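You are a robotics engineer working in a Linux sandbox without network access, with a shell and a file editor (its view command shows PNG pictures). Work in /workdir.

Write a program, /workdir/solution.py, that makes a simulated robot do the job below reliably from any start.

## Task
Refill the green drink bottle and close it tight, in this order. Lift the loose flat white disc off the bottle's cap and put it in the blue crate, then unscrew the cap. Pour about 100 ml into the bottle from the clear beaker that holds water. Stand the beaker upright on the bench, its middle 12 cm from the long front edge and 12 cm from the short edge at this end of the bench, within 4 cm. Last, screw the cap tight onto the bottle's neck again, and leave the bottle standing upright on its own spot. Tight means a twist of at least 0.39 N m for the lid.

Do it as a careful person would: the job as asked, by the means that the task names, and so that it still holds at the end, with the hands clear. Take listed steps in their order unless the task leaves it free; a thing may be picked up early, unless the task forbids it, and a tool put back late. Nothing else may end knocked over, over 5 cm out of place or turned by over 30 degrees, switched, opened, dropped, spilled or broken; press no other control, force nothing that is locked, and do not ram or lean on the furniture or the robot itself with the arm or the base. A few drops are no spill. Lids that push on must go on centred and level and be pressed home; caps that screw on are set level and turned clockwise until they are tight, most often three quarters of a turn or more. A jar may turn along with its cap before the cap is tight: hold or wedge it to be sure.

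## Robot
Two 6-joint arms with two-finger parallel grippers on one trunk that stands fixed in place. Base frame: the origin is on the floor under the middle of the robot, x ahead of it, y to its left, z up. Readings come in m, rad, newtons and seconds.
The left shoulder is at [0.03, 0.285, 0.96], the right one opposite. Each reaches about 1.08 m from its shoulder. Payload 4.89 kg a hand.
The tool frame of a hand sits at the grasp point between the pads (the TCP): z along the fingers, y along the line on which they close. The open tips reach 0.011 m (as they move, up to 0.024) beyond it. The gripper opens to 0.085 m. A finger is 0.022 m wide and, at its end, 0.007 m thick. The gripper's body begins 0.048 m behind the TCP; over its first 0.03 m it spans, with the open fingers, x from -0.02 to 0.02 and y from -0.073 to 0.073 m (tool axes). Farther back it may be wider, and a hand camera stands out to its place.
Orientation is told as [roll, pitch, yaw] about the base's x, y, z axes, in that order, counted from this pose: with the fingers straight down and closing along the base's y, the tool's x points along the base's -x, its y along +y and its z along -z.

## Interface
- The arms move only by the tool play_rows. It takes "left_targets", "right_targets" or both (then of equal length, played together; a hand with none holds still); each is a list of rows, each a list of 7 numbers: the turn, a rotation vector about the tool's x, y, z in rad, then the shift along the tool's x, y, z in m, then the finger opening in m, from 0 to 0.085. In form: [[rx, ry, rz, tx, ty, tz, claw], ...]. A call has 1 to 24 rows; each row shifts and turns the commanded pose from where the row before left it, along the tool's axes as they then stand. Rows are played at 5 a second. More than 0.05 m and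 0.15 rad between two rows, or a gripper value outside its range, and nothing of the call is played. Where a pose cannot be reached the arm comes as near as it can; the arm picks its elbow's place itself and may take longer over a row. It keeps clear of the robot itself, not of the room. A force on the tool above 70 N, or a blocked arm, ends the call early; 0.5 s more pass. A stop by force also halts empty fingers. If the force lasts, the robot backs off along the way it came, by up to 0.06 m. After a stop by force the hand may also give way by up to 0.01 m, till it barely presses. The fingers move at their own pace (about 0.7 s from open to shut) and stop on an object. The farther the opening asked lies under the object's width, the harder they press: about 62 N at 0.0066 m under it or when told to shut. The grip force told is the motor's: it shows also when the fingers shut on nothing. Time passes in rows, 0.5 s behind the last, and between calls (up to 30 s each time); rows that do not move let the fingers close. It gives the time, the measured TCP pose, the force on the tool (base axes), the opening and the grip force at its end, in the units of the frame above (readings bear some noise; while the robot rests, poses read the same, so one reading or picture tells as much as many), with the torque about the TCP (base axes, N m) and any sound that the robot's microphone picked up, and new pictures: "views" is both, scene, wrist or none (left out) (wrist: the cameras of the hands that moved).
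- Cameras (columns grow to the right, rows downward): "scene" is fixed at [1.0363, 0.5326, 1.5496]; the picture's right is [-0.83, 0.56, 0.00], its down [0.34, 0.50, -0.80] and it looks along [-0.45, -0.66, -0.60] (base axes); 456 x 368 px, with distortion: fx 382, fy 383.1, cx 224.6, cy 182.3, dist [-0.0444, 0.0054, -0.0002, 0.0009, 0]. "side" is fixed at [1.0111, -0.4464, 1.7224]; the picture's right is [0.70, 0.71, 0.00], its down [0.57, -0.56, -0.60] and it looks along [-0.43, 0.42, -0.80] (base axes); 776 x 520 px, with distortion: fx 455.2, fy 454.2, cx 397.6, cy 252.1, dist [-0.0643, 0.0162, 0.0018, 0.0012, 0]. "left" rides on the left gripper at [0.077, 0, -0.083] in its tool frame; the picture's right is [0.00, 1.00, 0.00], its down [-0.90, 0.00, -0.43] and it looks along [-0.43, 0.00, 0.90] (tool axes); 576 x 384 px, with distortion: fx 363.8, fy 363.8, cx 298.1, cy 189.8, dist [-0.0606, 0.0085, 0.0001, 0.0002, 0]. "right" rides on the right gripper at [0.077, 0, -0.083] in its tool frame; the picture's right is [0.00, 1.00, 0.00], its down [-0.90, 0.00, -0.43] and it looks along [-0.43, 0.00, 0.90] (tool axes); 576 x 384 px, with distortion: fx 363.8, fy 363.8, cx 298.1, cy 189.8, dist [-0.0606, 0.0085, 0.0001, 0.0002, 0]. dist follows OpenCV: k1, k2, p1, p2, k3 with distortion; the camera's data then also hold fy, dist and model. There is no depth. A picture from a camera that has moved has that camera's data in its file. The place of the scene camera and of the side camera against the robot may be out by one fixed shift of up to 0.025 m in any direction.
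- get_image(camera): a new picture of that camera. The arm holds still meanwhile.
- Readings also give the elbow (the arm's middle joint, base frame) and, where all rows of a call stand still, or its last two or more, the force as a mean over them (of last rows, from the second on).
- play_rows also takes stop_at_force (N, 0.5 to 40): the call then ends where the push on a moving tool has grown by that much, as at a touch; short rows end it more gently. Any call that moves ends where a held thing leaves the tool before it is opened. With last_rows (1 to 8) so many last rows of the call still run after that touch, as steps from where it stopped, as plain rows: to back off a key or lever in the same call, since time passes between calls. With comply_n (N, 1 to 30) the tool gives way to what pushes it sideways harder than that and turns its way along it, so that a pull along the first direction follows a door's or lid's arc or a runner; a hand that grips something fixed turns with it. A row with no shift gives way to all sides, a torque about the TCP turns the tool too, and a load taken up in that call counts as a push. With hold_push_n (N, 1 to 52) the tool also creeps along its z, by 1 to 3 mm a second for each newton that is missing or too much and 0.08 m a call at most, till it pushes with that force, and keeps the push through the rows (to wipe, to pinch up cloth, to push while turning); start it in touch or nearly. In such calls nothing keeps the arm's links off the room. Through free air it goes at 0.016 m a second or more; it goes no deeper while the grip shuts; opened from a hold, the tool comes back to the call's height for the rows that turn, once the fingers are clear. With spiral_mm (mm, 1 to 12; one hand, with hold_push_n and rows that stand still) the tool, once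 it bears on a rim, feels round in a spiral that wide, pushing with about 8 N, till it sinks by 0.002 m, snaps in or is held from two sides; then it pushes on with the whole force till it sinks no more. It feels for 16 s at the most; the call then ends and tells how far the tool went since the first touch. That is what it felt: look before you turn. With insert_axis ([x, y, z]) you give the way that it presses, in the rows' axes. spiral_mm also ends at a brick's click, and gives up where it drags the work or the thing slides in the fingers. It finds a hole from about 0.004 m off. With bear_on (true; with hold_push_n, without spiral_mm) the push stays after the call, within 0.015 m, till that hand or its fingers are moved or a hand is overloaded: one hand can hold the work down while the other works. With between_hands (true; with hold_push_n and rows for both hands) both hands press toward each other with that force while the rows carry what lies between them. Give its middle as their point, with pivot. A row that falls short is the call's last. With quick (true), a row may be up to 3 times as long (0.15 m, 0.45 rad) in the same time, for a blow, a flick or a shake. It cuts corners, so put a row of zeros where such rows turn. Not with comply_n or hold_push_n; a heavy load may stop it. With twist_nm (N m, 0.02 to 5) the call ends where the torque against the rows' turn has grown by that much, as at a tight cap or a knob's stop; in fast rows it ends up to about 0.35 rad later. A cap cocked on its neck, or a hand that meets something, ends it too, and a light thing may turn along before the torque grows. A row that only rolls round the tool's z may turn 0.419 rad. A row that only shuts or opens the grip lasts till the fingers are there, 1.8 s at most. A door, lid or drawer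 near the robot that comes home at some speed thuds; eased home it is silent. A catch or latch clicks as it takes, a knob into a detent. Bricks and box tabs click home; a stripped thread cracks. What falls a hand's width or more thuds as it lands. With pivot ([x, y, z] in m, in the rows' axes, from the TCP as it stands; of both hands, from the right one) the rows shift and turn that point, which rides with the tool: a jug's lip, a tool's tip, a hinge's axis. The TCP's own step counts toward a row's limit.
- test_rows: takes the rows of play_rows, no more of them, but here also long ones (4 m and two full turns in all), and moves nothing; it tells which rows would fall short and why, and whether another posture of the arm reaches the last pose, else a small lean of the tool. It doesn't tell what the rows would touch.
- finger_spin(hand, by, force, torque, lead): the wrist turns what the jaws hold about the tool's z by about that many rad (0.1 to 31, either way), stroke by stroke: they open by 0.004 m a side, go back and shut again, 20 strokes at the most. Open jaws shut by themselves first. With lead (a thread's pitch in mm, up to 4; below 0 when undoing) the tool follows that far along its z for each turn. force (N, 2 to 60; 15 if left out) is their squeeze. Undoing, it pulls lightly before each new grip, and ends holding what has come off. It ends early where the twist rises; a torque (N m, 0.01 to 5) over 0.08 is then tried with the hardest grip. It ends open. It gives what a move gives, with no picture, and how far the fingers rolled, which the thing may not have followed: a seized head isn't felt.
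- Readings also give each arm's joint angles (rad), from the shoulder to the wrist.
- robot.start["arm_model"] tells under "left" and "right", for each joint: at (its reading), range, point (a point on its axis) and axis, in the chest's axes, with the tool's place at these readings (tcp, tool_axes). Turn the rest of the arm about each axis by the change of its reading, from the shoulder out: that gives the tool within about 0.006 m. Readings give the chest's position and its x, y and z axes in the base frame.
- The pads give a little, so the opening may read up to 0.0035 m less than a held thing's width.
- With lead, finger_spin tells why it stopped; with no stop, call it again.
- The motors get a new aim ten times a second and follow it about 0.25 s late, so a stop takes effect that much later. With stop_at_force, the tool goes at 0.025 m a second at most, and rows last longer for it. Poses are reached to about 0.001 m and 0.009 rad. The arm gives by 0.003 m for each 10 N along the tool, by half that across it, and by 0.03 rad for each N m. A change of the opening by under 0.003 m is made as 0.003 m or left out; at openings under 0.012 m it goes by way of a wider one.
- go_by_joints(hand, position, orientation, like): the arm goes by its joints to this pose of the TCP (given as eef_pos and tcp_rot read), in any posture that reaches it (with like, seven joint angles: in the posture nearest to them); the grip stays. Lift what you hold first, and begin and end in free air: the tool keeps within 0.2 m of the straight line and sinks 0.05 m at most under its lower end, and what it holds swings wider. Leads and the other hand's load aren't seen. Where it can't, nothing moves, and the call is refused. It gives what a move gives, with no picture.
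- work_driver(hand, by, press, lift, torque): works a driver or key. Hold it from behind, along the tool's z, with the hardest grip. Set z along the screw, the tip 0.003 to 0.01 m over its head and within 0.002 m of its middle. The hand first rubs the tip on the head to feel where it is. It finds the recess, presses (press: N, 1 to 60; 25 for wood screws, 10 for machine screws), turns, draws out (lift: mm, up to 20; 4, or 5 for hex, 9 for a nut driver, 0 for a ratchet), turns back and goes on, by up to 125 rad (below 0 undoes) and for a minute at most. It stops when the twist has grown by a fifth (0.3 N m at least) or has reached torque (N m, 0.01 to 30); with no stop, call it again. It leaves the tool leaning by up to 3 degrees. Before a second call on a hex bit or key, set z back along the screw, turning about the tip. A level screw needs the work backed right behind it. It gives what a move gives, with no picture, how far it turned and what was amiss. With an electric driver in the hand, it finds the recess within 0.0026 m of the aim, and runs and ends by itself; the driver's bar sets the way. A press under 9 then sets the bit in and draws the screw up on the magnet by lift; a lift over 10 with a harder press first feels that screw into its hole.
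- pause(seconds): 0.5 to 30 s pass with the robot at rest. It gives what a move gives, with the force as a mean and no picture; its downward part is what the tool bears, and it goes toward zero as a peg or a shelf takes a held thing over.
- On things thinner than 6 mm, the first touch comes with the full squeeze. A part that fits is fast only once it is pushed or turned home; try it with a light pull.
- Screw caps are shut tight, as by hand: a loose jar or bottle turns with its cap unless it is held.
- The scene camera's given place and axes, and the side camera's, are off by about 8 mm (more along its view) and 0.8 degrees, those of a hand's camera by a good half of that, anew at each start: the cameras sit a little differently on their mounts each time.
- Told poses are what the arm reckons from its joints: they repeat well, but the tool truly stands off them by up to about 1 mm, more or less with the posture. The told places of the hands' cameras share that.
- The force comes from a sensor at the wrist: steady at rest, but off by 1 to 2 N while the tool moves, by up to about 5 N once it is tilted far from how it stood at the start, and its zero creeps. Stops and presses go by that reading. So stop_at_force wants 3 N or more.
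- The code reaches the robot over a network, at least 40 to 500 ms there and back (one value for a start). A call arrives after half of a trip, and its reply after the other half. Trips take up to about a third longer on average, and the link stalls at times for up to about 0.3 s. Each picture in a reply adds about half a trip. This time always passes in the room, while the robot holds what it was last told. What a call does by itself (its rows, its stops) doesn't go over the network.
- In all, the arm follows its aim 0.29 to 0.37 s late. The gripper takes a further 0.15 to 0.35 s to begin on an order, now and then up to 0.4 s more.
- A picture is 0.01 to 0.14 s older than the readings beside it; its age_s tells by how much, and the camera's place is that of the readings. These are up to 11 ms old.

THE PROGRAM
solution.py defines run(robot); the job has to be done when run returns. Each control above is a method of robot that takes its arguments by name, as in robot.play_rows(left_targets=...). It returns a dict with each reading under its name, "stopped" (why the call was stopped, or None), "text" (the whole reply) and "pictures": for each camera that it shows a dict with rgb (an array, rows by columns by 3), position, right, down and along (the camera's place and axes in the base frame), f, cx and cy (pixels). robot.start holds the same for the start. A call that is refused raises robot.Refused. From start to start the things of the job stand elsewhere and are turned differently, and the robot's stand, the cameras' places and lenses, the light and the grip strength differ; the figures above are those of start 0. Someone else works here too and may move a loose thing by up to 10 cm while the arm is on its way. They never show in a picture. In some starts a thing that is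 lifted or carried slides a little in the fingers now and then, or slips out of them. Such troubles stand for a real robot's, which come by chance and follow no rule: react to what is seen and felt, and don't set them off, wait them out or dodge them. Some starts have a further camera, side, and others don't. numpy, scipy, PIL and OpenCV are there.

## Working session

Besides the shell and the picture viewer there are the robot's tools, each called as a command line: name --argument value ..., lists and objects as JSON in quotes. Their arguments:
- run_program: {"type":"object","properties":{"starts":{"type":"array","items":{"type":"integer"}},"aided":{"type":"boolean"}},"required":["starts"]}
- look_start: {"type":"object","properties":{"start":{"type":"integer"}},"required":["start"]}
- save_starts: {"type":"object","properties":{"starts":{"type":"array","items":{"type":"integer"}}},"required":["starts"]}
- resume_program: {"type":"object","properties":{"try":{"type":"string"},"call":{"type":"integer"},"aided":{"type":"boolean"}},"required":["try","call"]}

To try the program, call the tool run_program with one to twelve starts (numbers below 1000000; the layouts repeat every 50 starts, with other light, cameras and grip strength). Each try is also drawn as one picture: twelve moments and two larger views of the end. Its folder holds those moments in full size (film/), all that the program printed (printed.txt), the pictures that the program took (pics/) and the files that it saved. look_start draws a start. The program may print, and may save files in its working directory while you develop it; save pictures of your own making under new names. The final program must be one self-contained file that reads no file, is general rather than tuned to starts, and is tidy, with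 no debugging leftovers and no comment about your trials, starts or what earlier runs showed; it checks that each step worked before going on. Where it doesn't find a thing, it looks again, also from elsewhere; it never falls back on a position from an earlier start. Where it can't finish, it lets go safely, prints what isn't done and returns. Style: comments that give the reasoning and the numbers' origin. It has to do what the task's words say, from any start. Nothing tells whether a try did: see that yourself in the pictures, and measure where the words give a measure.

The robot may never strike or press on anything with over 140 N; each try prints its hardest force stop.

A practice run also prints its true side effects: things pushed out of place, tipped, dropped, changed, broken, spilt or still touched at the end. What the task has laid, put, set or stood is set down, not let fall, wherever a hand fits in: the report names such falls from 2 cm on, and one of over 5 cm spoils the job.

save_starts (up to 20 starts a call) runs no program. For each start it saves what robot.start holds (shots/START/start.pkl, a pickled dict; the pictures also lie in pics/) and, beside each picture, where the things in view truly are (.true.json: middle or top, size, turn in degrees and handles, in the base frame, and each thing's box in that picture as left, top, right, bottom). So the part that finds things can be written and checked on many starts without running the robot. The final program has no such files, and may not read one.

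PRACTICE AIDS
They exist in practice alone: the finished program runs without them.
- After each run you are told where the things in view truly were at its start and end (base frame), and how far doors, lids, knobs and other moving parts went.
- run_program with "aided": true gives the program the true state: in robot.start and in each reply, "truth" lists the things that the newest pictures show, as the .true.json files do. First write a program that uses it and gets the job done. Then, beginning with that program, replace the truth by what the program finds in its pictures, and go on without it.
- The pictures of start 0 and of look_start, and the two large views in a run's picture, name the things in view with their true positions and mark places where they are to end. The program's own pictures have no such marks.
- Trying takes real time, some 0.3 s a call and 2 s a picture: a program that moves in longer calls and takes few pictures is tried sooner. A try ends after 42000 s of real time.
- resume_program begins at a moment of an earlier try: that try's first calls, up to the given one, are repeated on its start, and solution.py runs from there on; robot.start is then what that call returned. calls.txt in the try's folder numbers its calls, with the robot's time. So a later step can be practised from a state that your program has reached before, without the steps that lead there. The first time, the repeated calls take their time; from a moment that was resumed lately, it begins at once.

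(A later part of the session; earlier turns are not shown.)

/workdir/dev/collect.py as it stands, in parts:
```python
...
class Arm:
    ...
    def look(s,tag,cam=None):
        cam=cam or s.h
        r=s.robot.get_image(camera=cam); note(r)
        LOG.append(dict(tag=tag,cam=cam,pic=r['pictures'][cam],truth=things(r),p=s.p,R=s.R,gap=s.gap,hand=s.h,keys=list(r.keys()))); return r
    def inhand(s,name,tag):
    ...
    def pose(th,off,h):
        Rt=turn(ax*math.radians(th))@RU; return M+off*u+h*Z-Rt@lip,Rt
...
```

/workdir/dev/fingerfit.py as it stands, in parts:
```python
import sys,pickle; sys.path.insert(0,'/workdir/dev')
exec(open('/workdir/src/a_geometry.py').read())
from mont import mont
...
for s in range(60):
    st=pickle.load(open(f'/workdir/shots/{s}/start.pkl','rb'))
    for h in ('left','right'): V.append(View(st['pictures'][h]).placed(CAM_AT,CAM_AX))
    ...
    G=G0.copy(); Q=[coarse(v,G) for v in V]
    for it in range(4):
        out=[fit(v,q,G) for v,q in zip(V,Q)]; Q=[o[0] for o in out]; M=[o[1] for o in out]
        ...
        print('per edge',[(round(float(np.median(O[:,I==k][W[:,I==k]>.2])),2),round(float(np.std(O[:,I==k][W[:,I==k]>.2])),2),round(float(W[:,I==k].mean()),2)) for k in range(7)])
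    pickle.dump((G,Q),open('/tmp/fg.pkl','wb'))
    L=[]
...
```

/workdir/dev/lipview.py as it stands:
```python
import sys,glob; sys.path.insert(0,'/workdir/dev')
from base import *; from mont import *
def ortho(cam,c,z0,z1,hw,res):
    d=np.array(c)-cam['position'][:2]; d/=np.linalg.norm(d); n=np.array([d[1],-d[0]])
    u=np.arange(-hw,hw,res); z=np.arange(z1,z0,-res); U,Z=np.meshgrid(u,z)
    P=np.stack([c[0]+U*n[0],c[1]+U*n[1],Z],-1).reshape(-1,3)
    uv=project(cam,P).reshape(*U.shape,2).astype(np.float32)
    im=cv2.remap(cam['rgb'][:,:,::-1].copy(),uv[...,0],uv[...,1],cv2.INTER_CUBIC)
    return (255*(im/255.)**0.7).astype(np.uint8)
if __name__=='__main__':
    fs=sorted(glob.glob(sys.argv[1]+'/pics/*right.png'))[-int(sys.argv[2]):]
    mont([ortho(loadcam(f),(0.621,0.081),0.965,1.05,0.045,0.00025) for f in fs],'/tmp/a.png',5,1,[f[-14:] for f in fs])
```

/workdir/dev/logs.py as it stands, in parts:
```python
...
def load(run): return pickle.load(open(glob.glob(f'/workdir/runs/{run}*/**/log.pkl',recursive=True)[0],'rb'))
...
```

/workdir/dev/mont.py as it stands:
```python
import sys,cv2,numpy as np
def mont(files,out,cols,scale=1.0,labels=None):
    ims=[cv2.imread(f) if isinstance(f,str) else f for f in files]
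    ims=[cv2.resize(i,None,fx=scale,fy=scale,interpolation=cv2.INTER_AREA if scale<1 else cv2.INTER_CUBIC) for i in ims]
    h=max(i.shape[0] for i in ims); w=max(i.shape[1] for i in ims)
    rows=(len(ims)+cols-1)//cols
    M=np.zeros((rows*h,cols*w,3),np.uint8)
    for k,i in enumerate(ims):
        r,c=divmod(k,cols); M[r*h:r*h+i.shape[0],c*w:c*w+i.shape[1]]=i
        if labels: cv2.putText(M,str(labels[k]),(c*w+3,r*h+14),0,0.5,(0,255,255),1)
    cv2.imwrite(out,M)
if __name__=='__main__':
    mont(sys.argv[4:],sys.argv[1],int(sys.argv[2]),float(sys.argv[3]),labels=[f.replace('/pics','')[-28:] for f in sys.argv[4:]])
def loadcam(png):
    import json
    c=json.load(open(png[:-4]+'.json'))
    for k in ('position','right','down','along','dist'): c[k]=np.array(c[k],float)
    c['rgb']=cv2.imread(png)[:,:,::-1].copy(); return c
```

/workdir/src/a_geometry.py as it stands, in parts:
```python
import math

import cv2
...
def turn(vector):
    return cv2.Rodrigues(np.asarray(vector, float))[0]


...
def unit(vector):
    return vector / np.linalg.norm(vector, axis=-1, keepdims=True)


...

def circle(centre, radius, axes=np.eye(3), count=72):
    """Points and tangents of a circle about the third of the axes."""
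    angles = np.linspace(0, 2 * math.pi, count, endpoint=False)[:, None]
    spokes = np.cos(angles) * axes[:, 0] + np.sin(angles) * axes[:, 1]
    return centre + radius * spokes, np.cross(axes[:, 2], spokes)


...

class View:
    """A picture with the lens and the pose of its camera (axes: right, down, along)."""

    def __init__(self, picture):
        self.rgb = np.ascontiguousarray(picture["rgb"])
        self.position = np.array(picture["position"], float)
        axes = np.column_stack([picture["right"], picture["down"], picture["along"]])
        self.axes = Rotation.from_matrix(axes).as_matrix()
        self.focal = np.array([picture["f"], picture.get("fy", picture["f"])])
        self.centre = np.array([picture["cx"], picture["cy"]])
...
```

View /tmp/m.png

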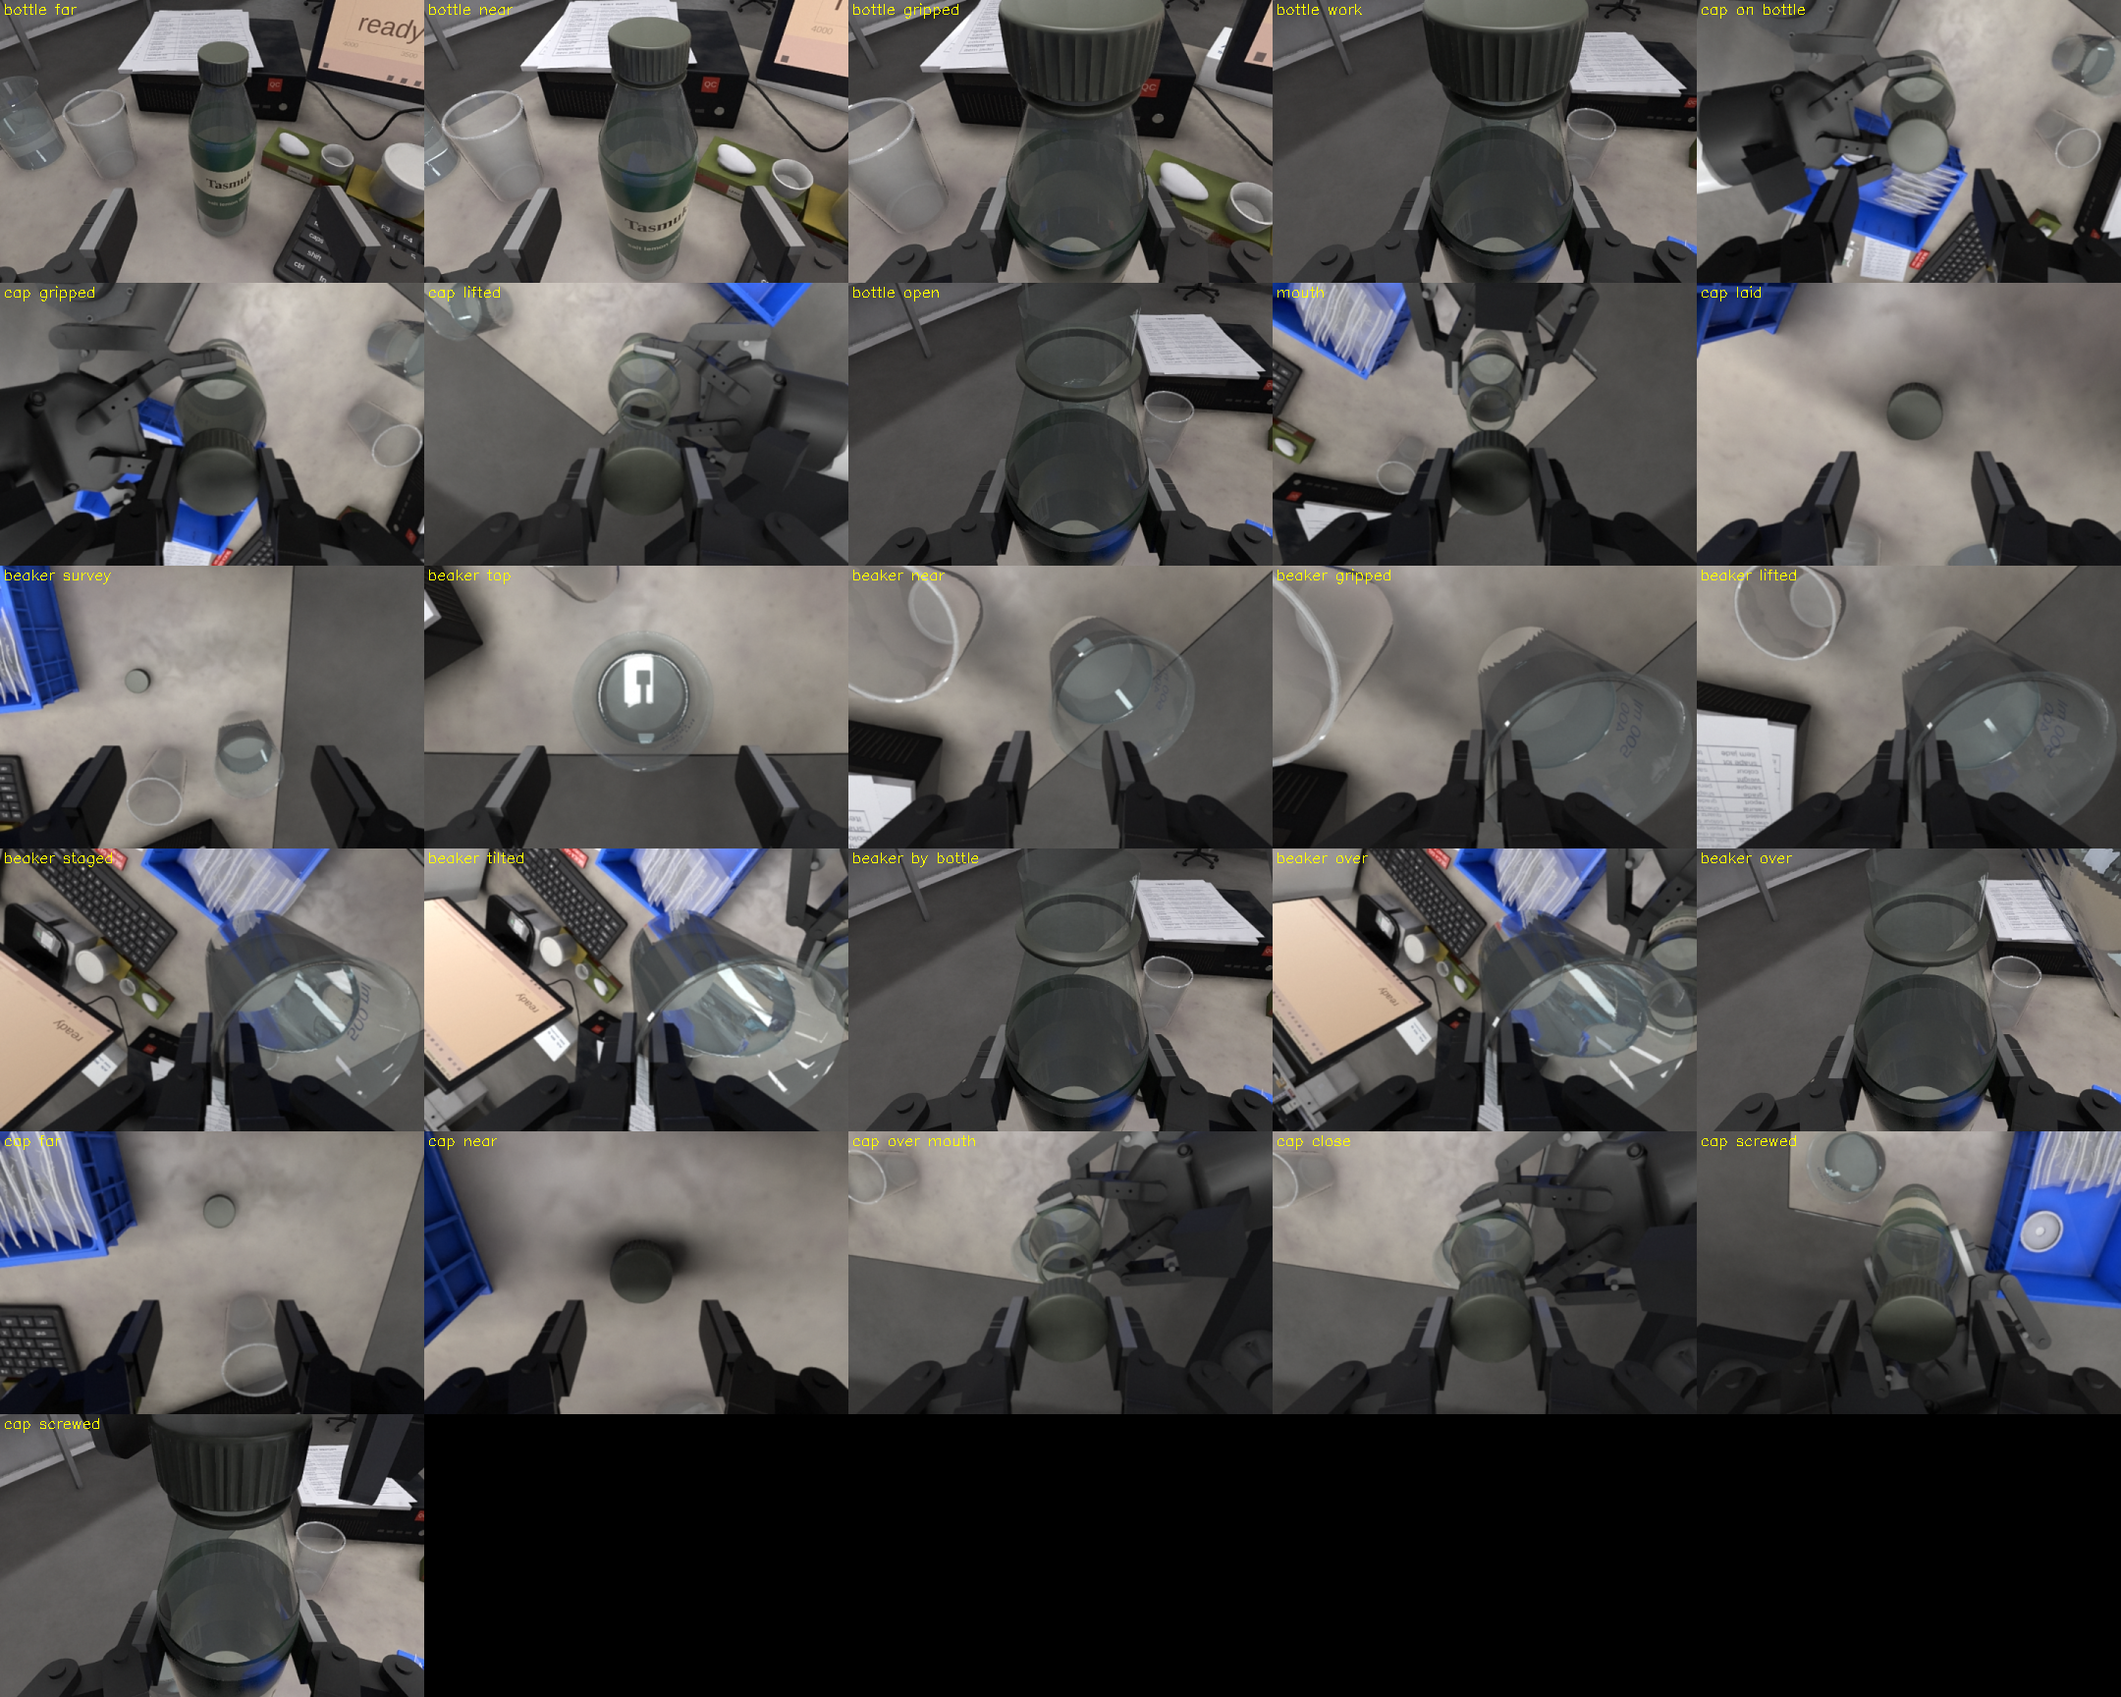

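```bash
cd /workdir && cat dev/pourx.py; ls runs/016_start11; tail -c 2500 runs/016_start11/printed.txt; tail -c 1500 runs/016_start61/printed.txt
```

```text
import os,time
def exp_id():
    for i in range(100):
        try: os.mkdir(f'/tmp/expids/{i}'); return i
        except FileExistsError: pass
def run(robot):
    k=exp_id(); X=EXP[k]; print('EXP',k,X,time.ctime())
    T=truth(robot.start)
    L=XArm(robot,'left'); A=XArm(robot,'right'); L.show=A.show=lambda *a:None
    bo=np.array(T['drink bottle']['centre']); d=np.array(T['plastic lid']['centre']); cr=T['sample crate']
    b=np.array(T['beaker']['centre']); b[2]=0.902
    obs='obs' in X
    if not obs:
        R=tool_R(D(22),D(62)); g=d-0.003*R[:,2]
        A.go(g-0.08*R[:,2]+[0,0,0.02],R); A.go(g-0.04*R[:,2]); A.go(g,step=0.01); grip(A,0.071)
        A.go(g+0.05*Z,step=0.015)
        cy=D(cr['yaw']); ex=np.array([math.cos(cy),math.sin(cy),0]); ey=np.cross(Z,ex)
        c=np.array(cr['centre'])-0.058*ey; h=ex if ex@(c-[0.06,-0.42,0])>0 else -ex; c=c+0.03*h
        A.go([c[0],c[1],1.06],tool_R(math.atan2(h[1],h[0]),D(85))); A.go([c[0],c[1],0.82],step=0.02)
        A.go([c[0],c[1],0.785],step=0.005,stop_at_force=5); A.sync(); grip(A,0.085); A.go([c[0],c[1],1.05],step=0.03)
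        A.go([0.6,-0.3,1.2])
    R=tool_R(D(35),D(15),True)
    A.joints([0.65,-0.25,1.15],R,[0.1,0.4,0,1.8,0.6,-1.2,0])
    if not obs:
        g=np.array([bo[0],bo[1],0.92])-0.004*R[:,2]
        A.go(g-0.09*R[:,2]+0.04*Z); A.go(g-0.03*R[:,2]+0.015*Z,step=0.02); A.go(g,step=0.01); grip(A,0.065); grip(A,0.055)
        A.go(g+0.15*Z,step=0.012)
        W=np.array([0.62,0.08,1.07])-0.004*R[:,2]; A.go(W,step=0.012)
        cap=np.array([0.6205,0.08,1.15])
        L.go(cap+0.07*Z,tool_R(D(-20),D(90)),claw=0.055); L.go(cap+0.014*Z,step=0.01); grip(L,0.02,6)
        r=robot.finger_spin(hand='left',by=-12,force=40,lead=-4); extra(r); L.last=r; L.sync()
        L.go(L.p+0.05*Z,step=0.01)
        A.go(W+[0,-0.2,0.01],step=0.012)
        L.go([0.74,0.13,1.2],tool_R(0,D(90))); L.go([0.74,0.13,0.82],step=0.03)
        L.go([0.74,0.13,0.795],step=0.004,stop_at_force=4); L.sync(); grip(L,0.055); L.go(L.p+0.2*Z,claw=0.04)
    ua=X.get('u',-50)
    u=np.array([math.cos(D(ua)),math.sin(D(ua)),0]); ax=np.cross(u,Z)
    R=rv(-ax*D(6))@tool_R(D(ua+90),D(90)); g=b+0.0412*u-0.006*Z
    L.go(g+0.1*Z,R,claw=0.04); L.go(g+0.04*Z); L.go(g,step=0.008); grip(L,0.012); grip(L,0)
    L.go(g+0.02*Z,step=0.005); L.go(g+0.3*Z,step=0.015)
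    lip_t=R.T@(b-0.0465*u-g-0.001*Z)
    M=np.array([0.62,0.08,1.054]) if not obs else np.array([0.70,0.05,1.12])
    BETA=X.get('beta',0); OFF=X.get('off',0); GAP=X.get('gap',0)
    Q=rv(-ax*D(BETA)); n=Q@Z; e=Q@u
    def pose(th,off,h):
        Rt=rv(ax*D(th))@R
        return M+off*e+h*n-Rt@lip_t,Rt
    def gap(th): return 0 if obs else GAP+max(0,math.tan(D(90-th-BETA))*(0.0165-OFF))
    if obs:
        L.go(*pose(30,0,0.02),step=0.015,turn=0.05)
        Ro=tool_R(D(X['obs']),D(-10),True); h=np.array([Ro[0,2],Ro[1,2],0]); h/=np.linalg.norm(h)
        p=M-0.13*h-0.005*Z-Ro@[0.077,0,-0.083]
        A.go(p-[0.02,0.1,0],Ro); A.go(p,step=0.02); A.show=None; print(A.meas()[0]-p)
    else:
        A.go(W,step=0.012); A.go(W-0.1*Z,step=0.012); see(robot,'right',['drink bottle'])
        A.go(M+Q@(A.p-M),Q@A.R,step=0.008,turn=0.06)
        L.go(*pose(10,0.03,0.15),step=0.015,turn=0.05); L.go(*pose(35,0.02,0.06),step=0.01,turn=0.05)
    TH=X['th']
    L.go(*pose(TH[0],OFF,gap(TH[0])+0.01),step=0.005,turn=0.03)
    L.go(*pose(TH[0],OFF,gap(TH[0])),step=0.003,turn=0.02); see(robot,'right',['beaker','drink bottle'])
    r=robot.pause(seconds=2); w0=r['right_mean force'][2]; print('M',M,'pre',time.ctime(),r['clock'])
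    rows=[]
    for th in TH[1:]:
        p,Rt=pose(th,OFF,gap(th)); rows.append(np.r_[Rot.from_matrix(L.R.T@Rt).as_rotvec(),L.R.T@(p-L.p),0]); L.p,L.R=p,Rt
    r=L.play(rows); print('poured',time.ctime(),r['clock'])
    if obs:
        for i in range(14):
            A.pic(); time.sleep(0.1)
        r=robot.pause(seconds=0.5); print(time.ctime(),r['clock']); return
    r=robot.pause(seconds=1.5); print('ml',(w0-r['right_mean force'][2])/0.00981,time.ctime(),r['clock']); A.pic(); tt(robot,['beaker','drink bottle'])
    if X.get('after'):
        L.go(*pose(0,0.07,0.08),step=0.015,turn=0.08)
        for i in range(3): r=robot.pause(seconds=1); print('after',time.ctime(),r['clock'])
calls.txt
film
film.png
pics
printed.txt
solution.py
[-0.253, 0.072, 0.0, 1.703, -0.18, -0.742, -0.291] None
gripped None inhand [ 0.7 34.5 59.7] tilt 0 gap 0.0072 52.8
lift 21.0 inhand [ 0.7 34.9 60.2] tilt 0 gap 0.0072 52.7
lift 22.9 inhand [ 0.3 33.1 65.7] tilt 2 gap 0.0068 52.7
lift 26.5 inhand [ 0.4 33.2 65. ] tilt 2 gap 0.0068 52.9
carried 30.9 inhand [ 0.1 33.  65.4] tilt 2 gap 0.0068 52.6
t30 34.3 inhand [ 0.8 33.6 65.4] tilt 32 gap 0.0068 52.6
right err [-0.0022 -0.005  -0.0057]
t44 40.9 inhand [-20.1  33.3  58.7] tilt 50 gap 0.0076 52.5
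left err [0.0001 0.0014 0.0023]
poured Thu Dec 31 01:56:51 2026 42.8
Thu Dec 31 01:59:00 2026 45.3
end None inhand [-19.6  34.1  59. ] tilt 65 gap 0.0076 52.5
[-0.255, 0.073, 0.0, 1.703, -0.18, -0.74, -0.291] None
gripped None inhand [-0.5 35.6 59.7] tilt 0 gap 0.0071 53.3
lift 25.7 inhand [-0.6 34.7 60. ] tilt 0 gap 0.0071 52.7
lift 28.1 inhand [-0.4 34.7 60.6] tilt 1 gap 0.0071 53.0
lift 32.0 inhand [ 0.5 35.  60.4] tilt 1 gap 0.0071 52.7
carried 36.8 inhand [-0.4 34.7 60.1] tilt 1 gap 0.0071 52.8
t30 40.2 inhand [ 0.1 34.9 60. ] tilt 30 gap 0.0071 52.9
right err [-0.0016 -0.0075 -0.0044]
t44 48.0 inhand [-18.7  35.3  53.4] tilt 48 gap 0.0075 52.3
left err [-0.0007  0.0006  0.0014]
poured Thu Dec 31 01:56:11 2026 50.7
Thu Dec 31 02:00:50 2026 58.2
end None inhand [-18.4  34.8  53.4] tilt 63 gap 0.0075 52.8
```

```bash
cd /workdir && cat dev/lipview2.py; for r in 015_start11 015_start61 016_start11 016_start61 016_start111 016_start161 016_start211 016_start261; do echo $r $(head -c 300 runs/$r/printed.txt | head -1) $(ls runs/$r/pics | wc -l); done; grep -n "EXP=" -A8 runs/016_start11/solution.py | head -30
```

```text
import sys,glob; sys.path.insert(0,'/workdir/dev')
from lipview import *
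M=eval(sys.argv[3])
fs=sorted(glob.glob(sys.argv[1]+'/pics/*right.png'))[-int(sys.argv[2]):]
L=[]
for f in fs:
    im=ortho(loadcam(f),M[:2],M[2]-0.06,M[2]+0.02,0.035,0.00026)
    for dz in range(0,60,10): cv2.line(im,(0,int((0.02+dz/1000)/0.00026)),(8,int((0.02+dz/1000)/0.00026)),(0,255,255),1)
    for dx in (-14,0,14): cv2.line(im,(int((0.035+dx/1000)/0.00026),0),(int((0.035+dx/1000)/0.00026),30),(0,255,255),1)
    L.append(im)
mont(L,'/tmp/a.png',7,1)
015_start11 EXP 0 {'beta': 0, 'off': 0.004, 'gap': 0.012, 'th': [46, 48.5, 51.5, 53.5, 55.5, np.float64(56.5), np.float64(57.06666666666667), np.float64(57.63333333333333), np.float64(58.2), np.float64(58.766666666666666), np.float64(59.333333333333336), np.float64(59.9), np.float64(60.46666666666667), np.float 18
015_start61 EXP 1 {'beta': 30, 'off': -0.006, 'gap': 0.012, 'th': [46, 48.5, 51.5, 53.5, 55.5, np.float64(56.5), np.float64(57.06666666666667), np.float64(57.63333333333333), np.float64(58.2), np.float64(58.766666666666666), np.float64(59.333333333333336), np.float64(59.9), np.float64(60.46666666666667), np.flo 18
016_start11 [-0.253, 0.072, 0.0, 1.703, -0.18, -0.742, -0.291] None 58
016_start61 [-0.255, 0.073, 0.0, 1.703, -0.18, -0.74, -0.291] None 58
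016_start111 [-0.253, 0.072, 0.0, 1.703, -0.18, -0.745, -0.286] None 58
016_start161 [-0.255, 0.073, 0.0, 1.7, -0.188, -0.742, -0.297] None 58
016_start211 [-0.255, 0.075, 0.0, 1.698, -0.188, -0.74, -0.297] None 58
016_start261 [-0.251, 0.072, 0.0, 1.7, -0.188, -0.747, -0.291] None 58
```

```bash
cd /workdir && grep -n "^EXP\|EXP =" runs/016_start11/solution.py | cut -c1-900; for r in 016_start11 016_start61 016_start111 016_start161 016_start211 016_start261; do echo $r; grep -a "EXP" runs/$r/printed.txt | cut -c1-200; done; python3 - <<'E'
import glob,sys,cv2
sys.path.insert(0,'dev')
from mont import mont
L=[]
for r in ['016_start11','016_start61','016_start111','016_start161','016_start211','016_start261']:
    fs=sorted(glob.glob(f'runs/{r}/pics/*right.png'))[-14:]
    for f in fs[0:10:2]: L.append(cv2.imread(f)[60:330,150:450])
mont(L,'/tmp/m.png',5,1.0)
E
```

```text
016_start11
016_start61
016_start111
016_start161
016_start211
016_start261
```

View /tmp/m.png

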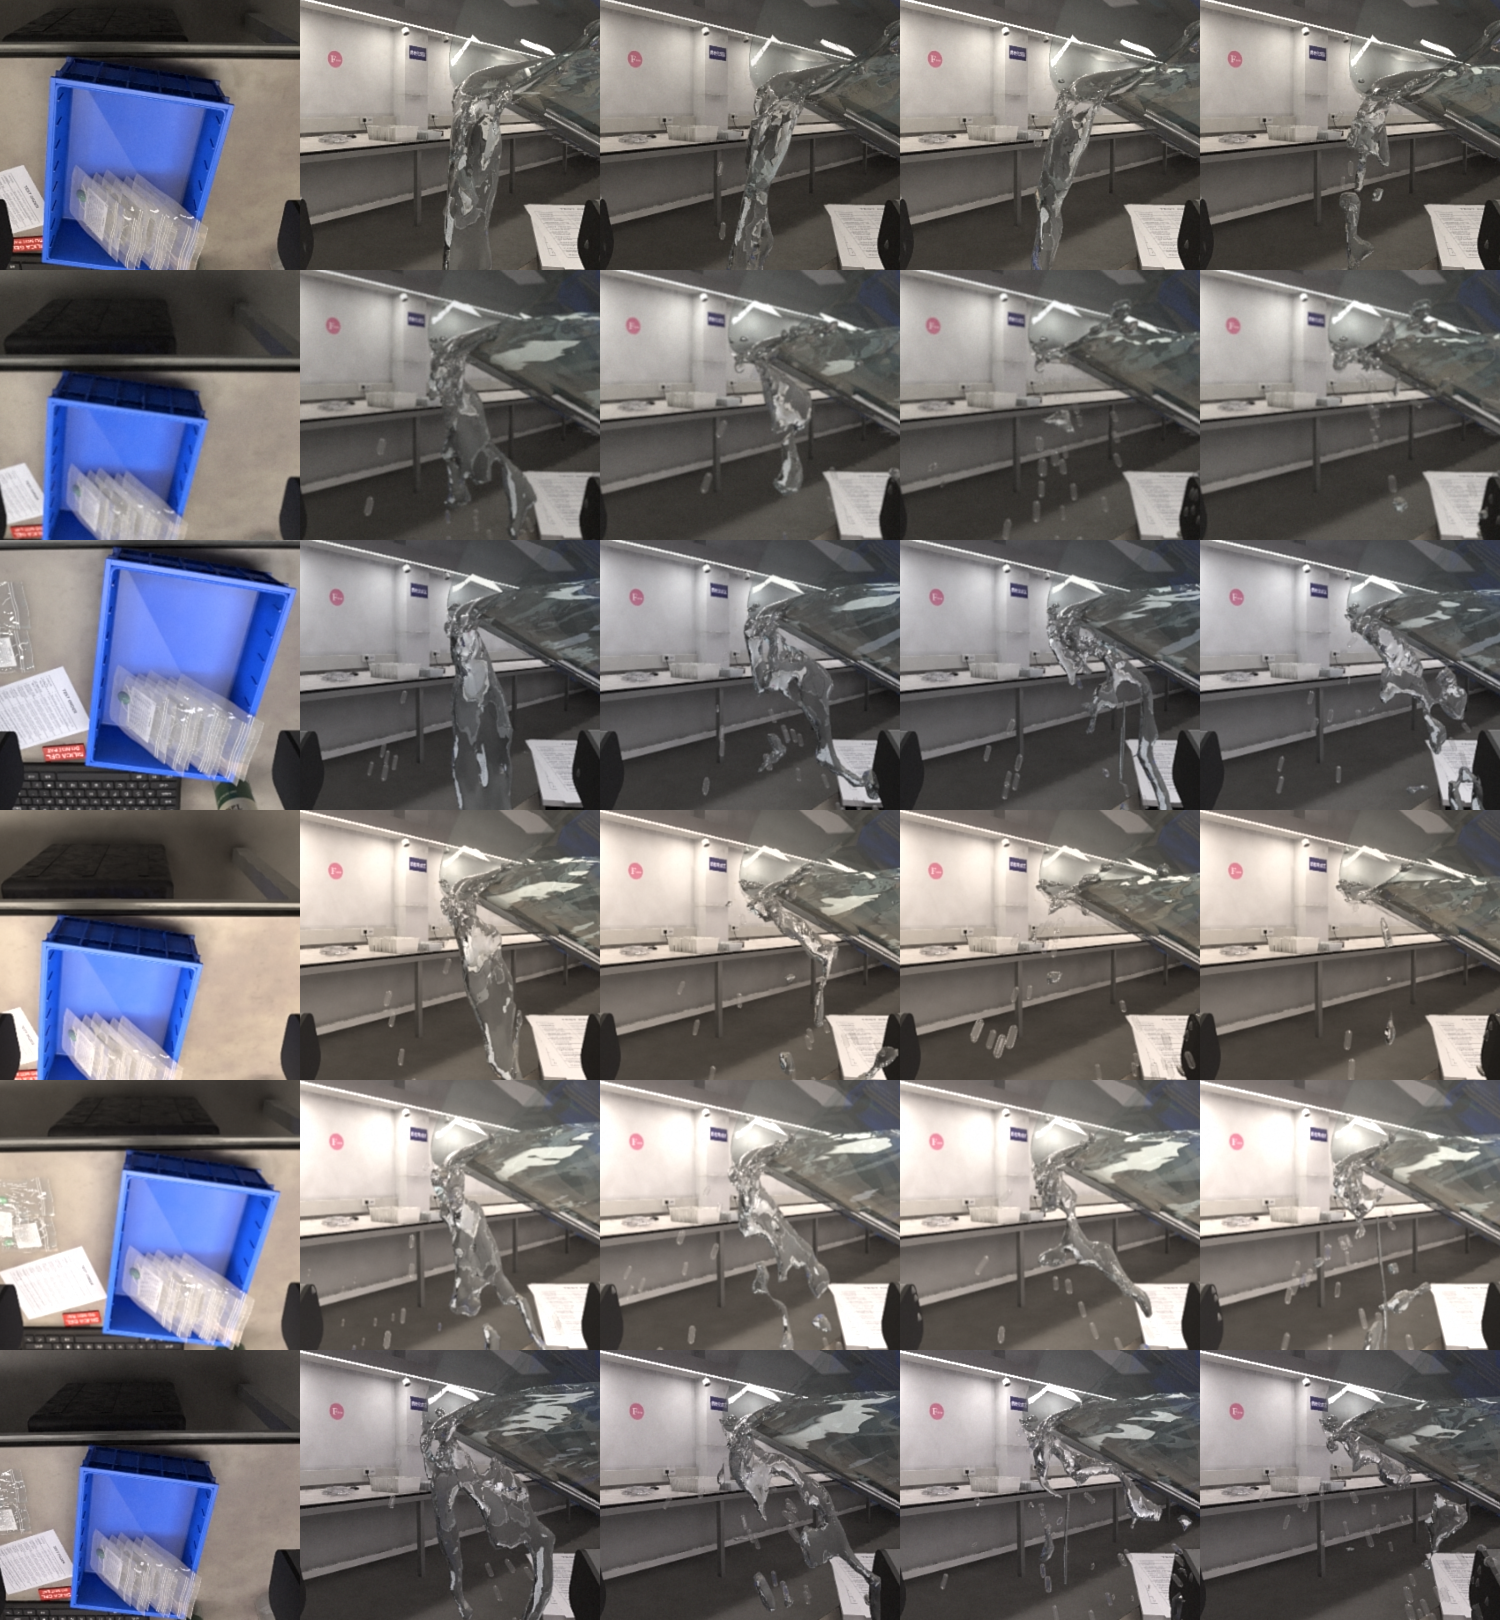

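```bash
cd /workdir && python3 - <<'E'
s=open('src/a_geometry.py').read()
i=s.index('def circle(')
head=s[:i]
open('src/a_geometry.py','w').write(head.rstrip()+'\n')
E
cat > src/b_edges.py <<'E'


# ---------------------------------------------------------------------------------------------
# Pictures. Everything is found the same way: the known edges of a thing are projected into the
# picture, tried at many places (search), and then drawn onto the edges seen there (fit).
# ---------------------------------------------------------------------------------------------

class View:
    """A picture with the lens and the pose of its camera (axes: right, down, along)."""

    def __init__(self, picture, position, axes):
        self.position, self.axes = position, axes
        self.focal = np.array([picture["f"], picture.get("fy", picture["f"])])
        self.centre = np.array([picture["cx"], picture["cy"]])
        self.distortion = np.array(picture.get("dist", np.zeros(5)), float)
        self.rgb = cv2.GaussianBlur(np.asarray(picture["rgb"], np.float32), (0, 0), 0.6)
        # In logarithms an edge is as strong in dim light as in bright light.
        self.log = cv2.GaussianBlur(np.log(self.rgb + BLACK), (0, 0), 1.0)
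        self.slopes = [cv2.Sobel(self.log, -1, dx, 1 - dx) / 8 for dx in (1, 0)]
        self.free = np.ones(self.rgb.shape[:2], np.float32)  # 0 where the fingers hide the room

    def placed(self, position, axes):
        """The same picture from another pose."""
        view = copy.copy(self)
        view.position, view.axes = position, axes
        return view

    def project(self, points):
        local = (points - self.position) @ self.axes
        flat = np.clip(local[..., :2] / np.maximum(local[..., 2:], 1e-3), -1.5, 1.5)
        x, y = flat[..., 0], flat[..., 1]
        k1, k2, p1, p2, k3 = self.distortion
        r2 = x * x + y * y
        gain = 1 + r2 * (k1 + r2 * (k2 + r2 * k3))
        bent = np.stack([x * gain + 2 * p1 * x * y + p2 * (r2 + 2 * x * x),
                         y * gain + 2 * p2 * x * y + p1 * (r2 + 2 * y * y)], -1)
        return bent * self.focal + self.centre

    def shows(self, pixels):
        size = np.array(self.rgb.shape[1::-1])
        inside = np.all((pixels >= 3) & (pixels <= size - 4), -1)
        return inside & (sample(self.free, pixels) > 0.5)

    def trace(self, edges):
        """The pixels of edges, and unit steps across them, to their right in the picture."""
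        pixels = self.project(edges.points)
        along = unit(self.project(edges.points + 1e-4 * edges.tangents) - pixels + 1e-12)
        return pixels, np.stack([-along[..., 1], along[..., 0]], -1)


def sample(image, pixels):
    grid = pixels.astype(np.float32).reshape(len(pixels), -1, 2)
    values = cv2.remap(image, grid, None, cv2.INTER_LINEAR, borderMode=cv2.BORDER_REPLICATE)
    return values.reshape(pixels.shape[:-1] + image.shape[2:])


# Points on a thing's edges, with their tangents. A sign is 1 where the picture is brighter to the
# edge's right, -1 where it is darker there, and 0 where that depends on the background.
Edges = namedtuple("Edges", "points tangents signs")


def joined(parts):
    points, tangents, signs = zip(*parts)
    return Edges(np.concatenate(points, -2), np.concatenate(tangents, -2), np.concatenate(signs))


def straight_edge(start, end, count, sign=0):
    points = np.linspace(start, end, count, axis=-2)
    tangents = np.broadcast_to(unit(end - start)[..., None, :], points.shape)
    return Edges(points, tangents, np.full(count, sign))


def contrast(slopes, signs):
    """How well slopes across edges, in three colours, agree with the edges' signs."""
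    return np.where(signs == 0, np.sqrt((slopes ** 2).mean(-1)), signs * slopes.mean(-1))


def edge_score(view, edges, full):
    """The share of the edges, 0 to 1, that the picture bears out; a slope of full counts as 1."""
    pixels, across = view.trace(edges)
    slopes = sum(sample(view.slopes[k], pixels) * across[..., k, None] for k in (0, 1))
    # Grain and clutter cancel out along an edge, while a true edge adds up.
    slopes = (slopes[..., :-2, :] + slopes[..., 1:-1, :] + slopes[..., 2:, :]) / 3
    votes = np.clip(contrast(slopes, edges.signs[1:-1]) / full, -0.5, 1)
    shown = view.shows(pixels[..., 1:-1, :])
    return (votes * shown).sum(-1) / np.maximum(shown.sum(-1), 0.6 * shown.shape[-1])


def grid(middle, reaches, steps):
    """All combinations of values within the reaches about the middle, one to a row."""
    values = [m + s * np.arange(-round(r / s), round(r / s) + 1)
              for m, r, s in zip(middle, reaches, steps)]
    return np.stack(np.meshgrid(*values, indexing="ij"), -1).reshape(-1, len(values))


def scores_of(candidates, score):
    return np.concatenate([score(candidates[k:k + 2000]) for k in range(0, len(candidates), 2000)])


def nearest_edges(view, edges, reach):
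    """For each point, the strongest edge within reach pixels: its pixel, direction and weight."""
    pixels, across = view.trace(edges)
    along = np.stack([across[:, 1], -across[:, 0]], -1)
    steps = np.arange(-reach - 1.5, reach + 1.51, 0.5)
    profile = np.mean([sample(view.rgb, (pixels + k * along)[:, None]
                              + steps[:, None] * across[:, None]) for k in range(-2, 3)], 0)
    slopes = (profile[:, 4:] - profile[:, :-4]) / (profile.mean(1, keepdims=True) + BLACK) / 2
    strength, steps = contrast(slopes, edges.signs[:, None]), steps[2:-2]
    before, peak, after = strength[:, :-2], strength[:, 1:-1], strength[:, 2:]
    is_peak = (peak >= before) & (peak >= after) & (peak > 0)
    best = np.argmax(is_peak * peak * np.exp(-0.5 * (steps[1:-1] / reach) ** 2), 1)
    before, peak, after, is_peak = (a[np.arange(len(best)), best]
                                    for a in (before, peak, after, is_peak))
    offsets = steps[best + 1] + 0.25 * (before - after) / np.minimum(before - 2 * peak + after, -1e-9)
    weights = np.clip(peak / CLEAR_SLOPE, 0, 1) * is_peak * view.shows(pixels)
    return pixels + (offsets * is_peak)[:, None] * across, across, weights


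def fit(model, guess, spread, expected=None, reaches=(4, 2.5, 1.5)):
    """Fits the values that model(values), a view and edges, depends on. They keep within about
    spread of what is expected. Gives them and the share of the shown edges that were found."""
    values, spread = np.array(guess, float), np.array(spread, float)
    expected = values if expected is None else expected
    for reach in reaches:
        found, across, weights = nearest_edges(*model(values), reach)

        def misses(values):
            view, edges = model(values)
            return ((view.project(edges.points) - found) * across).sum(1)

        values = least_squares(
            lambda v: np.r_[misses(v) * weights / EDGE_NOISE, (v - expected) / spread],
            values, loss="soft_l1", x_scale=spread).x
    view, edges = model(values)
    shown = view.shows(view.project(edges.points))
    hits = (np.abs(misses(values)) < 1) & (weights > 0.2)
    return values, hits.sum() / max(shown.sum(), 0.5 * len(shown))
E
python3 - <<'E'
s=open('/workdir/src/a_geometry.py').read()
s=s.replace("import math\n","import copy\nimport math\nfrom collections import namedtuple\n")
open('/workdir/src/a_geometry.py','w').write(s)
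s=open('/workdir/src/b_edges.py').read()
s=s.replace('class View:','''BLACK = 12  # grey values under this are mostly grain
CLEAR_SLOPE = 0.04  # an edge is clear where the brightness changes by this share in a pixel
EDGE_NOISE = 0.4  # pixels


class View:''',1)
open('/workdir/src/b_edges.py','w').write(s)
E
cat > dev/fing2.py <<'E'
import sys,pickle; sys.path.insert(0,'/workdir/dev')
for f in ('a_geometry','b_edges'): exec(open(f'/workdir/src/{f}.py').read())
np.set_printoptions(precision=2,suppress=True,linewidth=200)
CAM_AT=np.array([0.0769,0,-0.0835]); CAM_AX=Rotation.from_matrix(np.array([[0,-0.9027,-0.4302],[1,0,0],[0,-0.4302,0.9027]])).as_matrix()
V=[]
for s in range(60):
    st=pickle.load(open(f'/workdir/shots/{s}/start.pkl','rb'))
    for h in ('left','right'): V.append(View(st['pictures'][h],CAM_AT,CAM_AX))
G,Q=pickle.load(open('/tmp/fg.pkl','rb')); g,xa,xb,zt,zt2,yo,yc,zb=G
E=[((xa,g+.0025,zt),(xa,g+.006,zt),6,-1),((xa,yo,zt-.001),(xa,yo,zt-.008),8,-1),((-.006,g,zt2),(.007,g,zt2),10,-1),
   ((xb,g,-.017),(xb,g,zt-.005),14,-1),((xa,yo,-.004),(xa,yo,zb+.002),10,1),((xa,yc,zb+.002),(xa,yc,zt-.003),14,1),((xa,g+.006,zb),(xa,g+.0025,zb),6,1)]
E0=np.array([[e[0],e[1]] for e in E])
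# per edge: two shifts across it
AX=[[0,2],[0,1],[1,2],[0,1],[0,1],[0,1],[0,2]]
def ends(D):
    A=E0.copy()
    for k in range(7):
        for j in range(2): A[k,:,AX[k][j]]+=D[2*k+j]
    return A
def edges(D):
    A=ends(D); return joined([straight_edge(A[k,0]*[1,s,1],A[k,1]*[1,s,1],E[k][2],E[k][3]*s) for s in (1,-1) for k in range(7)])
SIG=np.array([.004]*3+[.005]*3)
mv=lambda v,q:v.placed(CAM_AT+q[:3],turn(q[3:])@CAM_AX)
D=np.zeros(14); Q=np.array(Q)
for it in range(5):
    e=edges(D); out=[fit(lambda q:(mv(v,q),e),q,SIG,np.zeros(6),(2.5,1.5)) for v,q in zip(V,Q)]; Q=np.array([o[0] for o in out])
    print('mean',Q.mean(0)*1e3,'sd',Q.std(0)*1e3,'share',np.percentile([o[1] for o in out],[0,5,50]))
    if it==4: break
    Qc=Q-Q.mean(0); M=[nearest_edges(mv(v,q),e,1.5) for v,q in zip(V,Q)]
    def r(D):
        P=edges(D).points; return np.r_[np.concatenate([((mv(v,q).project(P)-m[0])*m[1]).sum(1)*m[2]/.4 for v,q,m in zip(V,Qc,M)]),D/0.0003]
    D=least_squares(r,D,loss='soft_l1',x_scale=1e-3).x; Q=Qc
print(np.round(ends(D)*1000,2).reshape(7,6))
print('left mean',Q[::2].mean(0)*1e3,'right',Q[1::2].mean(0)*1e3)
E
time python3 dev/fing2.py
```

```text
mean [ 0.26  0.13  0.25 -0.85  4.28 -1.23] sd [3.39 2.51 5.34 4.75 4.65 4.46] share [0.86 0.93 0.99]
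mean [-0.04  0.13 -0.02 -0.83  0.48 -1.17] sd [3.33 2.39 5.33 4.81 4.72 4.47] share [0.87 0.93 0.98]
mean [-0.01  0.12  0.05 -0.86 -0.23 -1.18] sd [3.27 2.28 5.32 4.86 4.78 4.58] share [0.85 0.9  0.95]
mean [-0.05  0.11  0.06 -0.91 -0.09 -1.26] sd [3.21 2.19 5.31 4.98 4.81 4.7 ] share [0.84 0.89 0.93]
mean [-0.02  0.12  0.04 -0.89 -0.13 -1.22] sd [3.17 2.12 5.28 5.05 4.88 4.75] share [0.83 0.87 0.9 ]
[[ 11.07  45.1    7.76  11.07  48.6    7.76]
 [ 14.12  46.94   6.78  14.12  46.94  -0.22]
 [ -6.    42.18   9.71   7.    42.18   9.71]
 [ -6.24  40.5  -17.    -6.24  40.5    2.78]
 [ 14.89  46.61  -4.    14.89  46.61 -24.39]
 [ 15.19  41.59 -24.39  15.19  41.59   4.78]
 [ 11.6   48.6  -26.91  11.6   45.1  -26.91]]
left mean [-0.24 -0.07  0.26 -0.95  0.26 -1.17] right [ 0.21  0.3  -0.18 -0.83 -0.52 -1.27]
real	0m10.957s
user	0m11.777s
sys	0m1.316s
```

```bash
cd /workdir && python3 - <<'E'
s=open('dev/fing2.py').read()
s=s.replace("""        for j in range(2): A[k,:,AX[k][j]]+=D[2*k+j]""","""        A[k]+=D[k]*unit(np.cross(E0[k,1]-E0[k,0],E0[k,0]-CAM_AT))""").replace("np.zeros(14)","np.zeros(7)").replace("range(5)","range(4)").replace("it==4","it==3")
open('dev/fing2.py','w').write(s)
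E
python3 dev/fing2.py
```

```text
mean [ 0.26  0.13  0.25 -0.85  4.28 -1.23] sd [3.39 2.51 5.34 4.75 4.65 4.46] share [0.86 0.93 0.99]
mean [-0.03  0.14 -0.   -0.76  0.33 -1.1 ] sd [3.38 2.47 5.33 4.78 4.66 4.41] share [0.86 0.93 0.99]
mean [ 0.    0.15  0.05 -0.75 -0.38 -1.05] sd [3.38 2.47 5.34 4.77 4.74 4.43] share [0.87 0.93 0.99]
mean [ 0.    0.15  0.05 -0.75 -0.38 -1.04] sd [3.38 2.47 5.34 4.78 4.74 4.42] share [0.87 0.93 0.99]
[[ 11.41  45.1    7.28  11.41  48.6    7.28]
 [ 11.82  48.72   6.78  11.82  48.72  -0.22]
 [ -6.    42.76  10.98   7.    42.76  10.98]
 [ -9.88  42.29 -17.    -9.88  42.29   2.78]
 [ 11.92  48.84  -4.    11.92  48.84 -24.39]
 [ 11.97  43.77 -24.39  11.97  43.77   4.78]
 [ 11.63  48.6  -26.94  11.63  45.1  -26.94]]
left mean [-0.23 -0.06  0.27 -0.88  0.06 -1.04] right [ 0.24  0.36 -0.17 -0.62 -0.83 -1.05]
```

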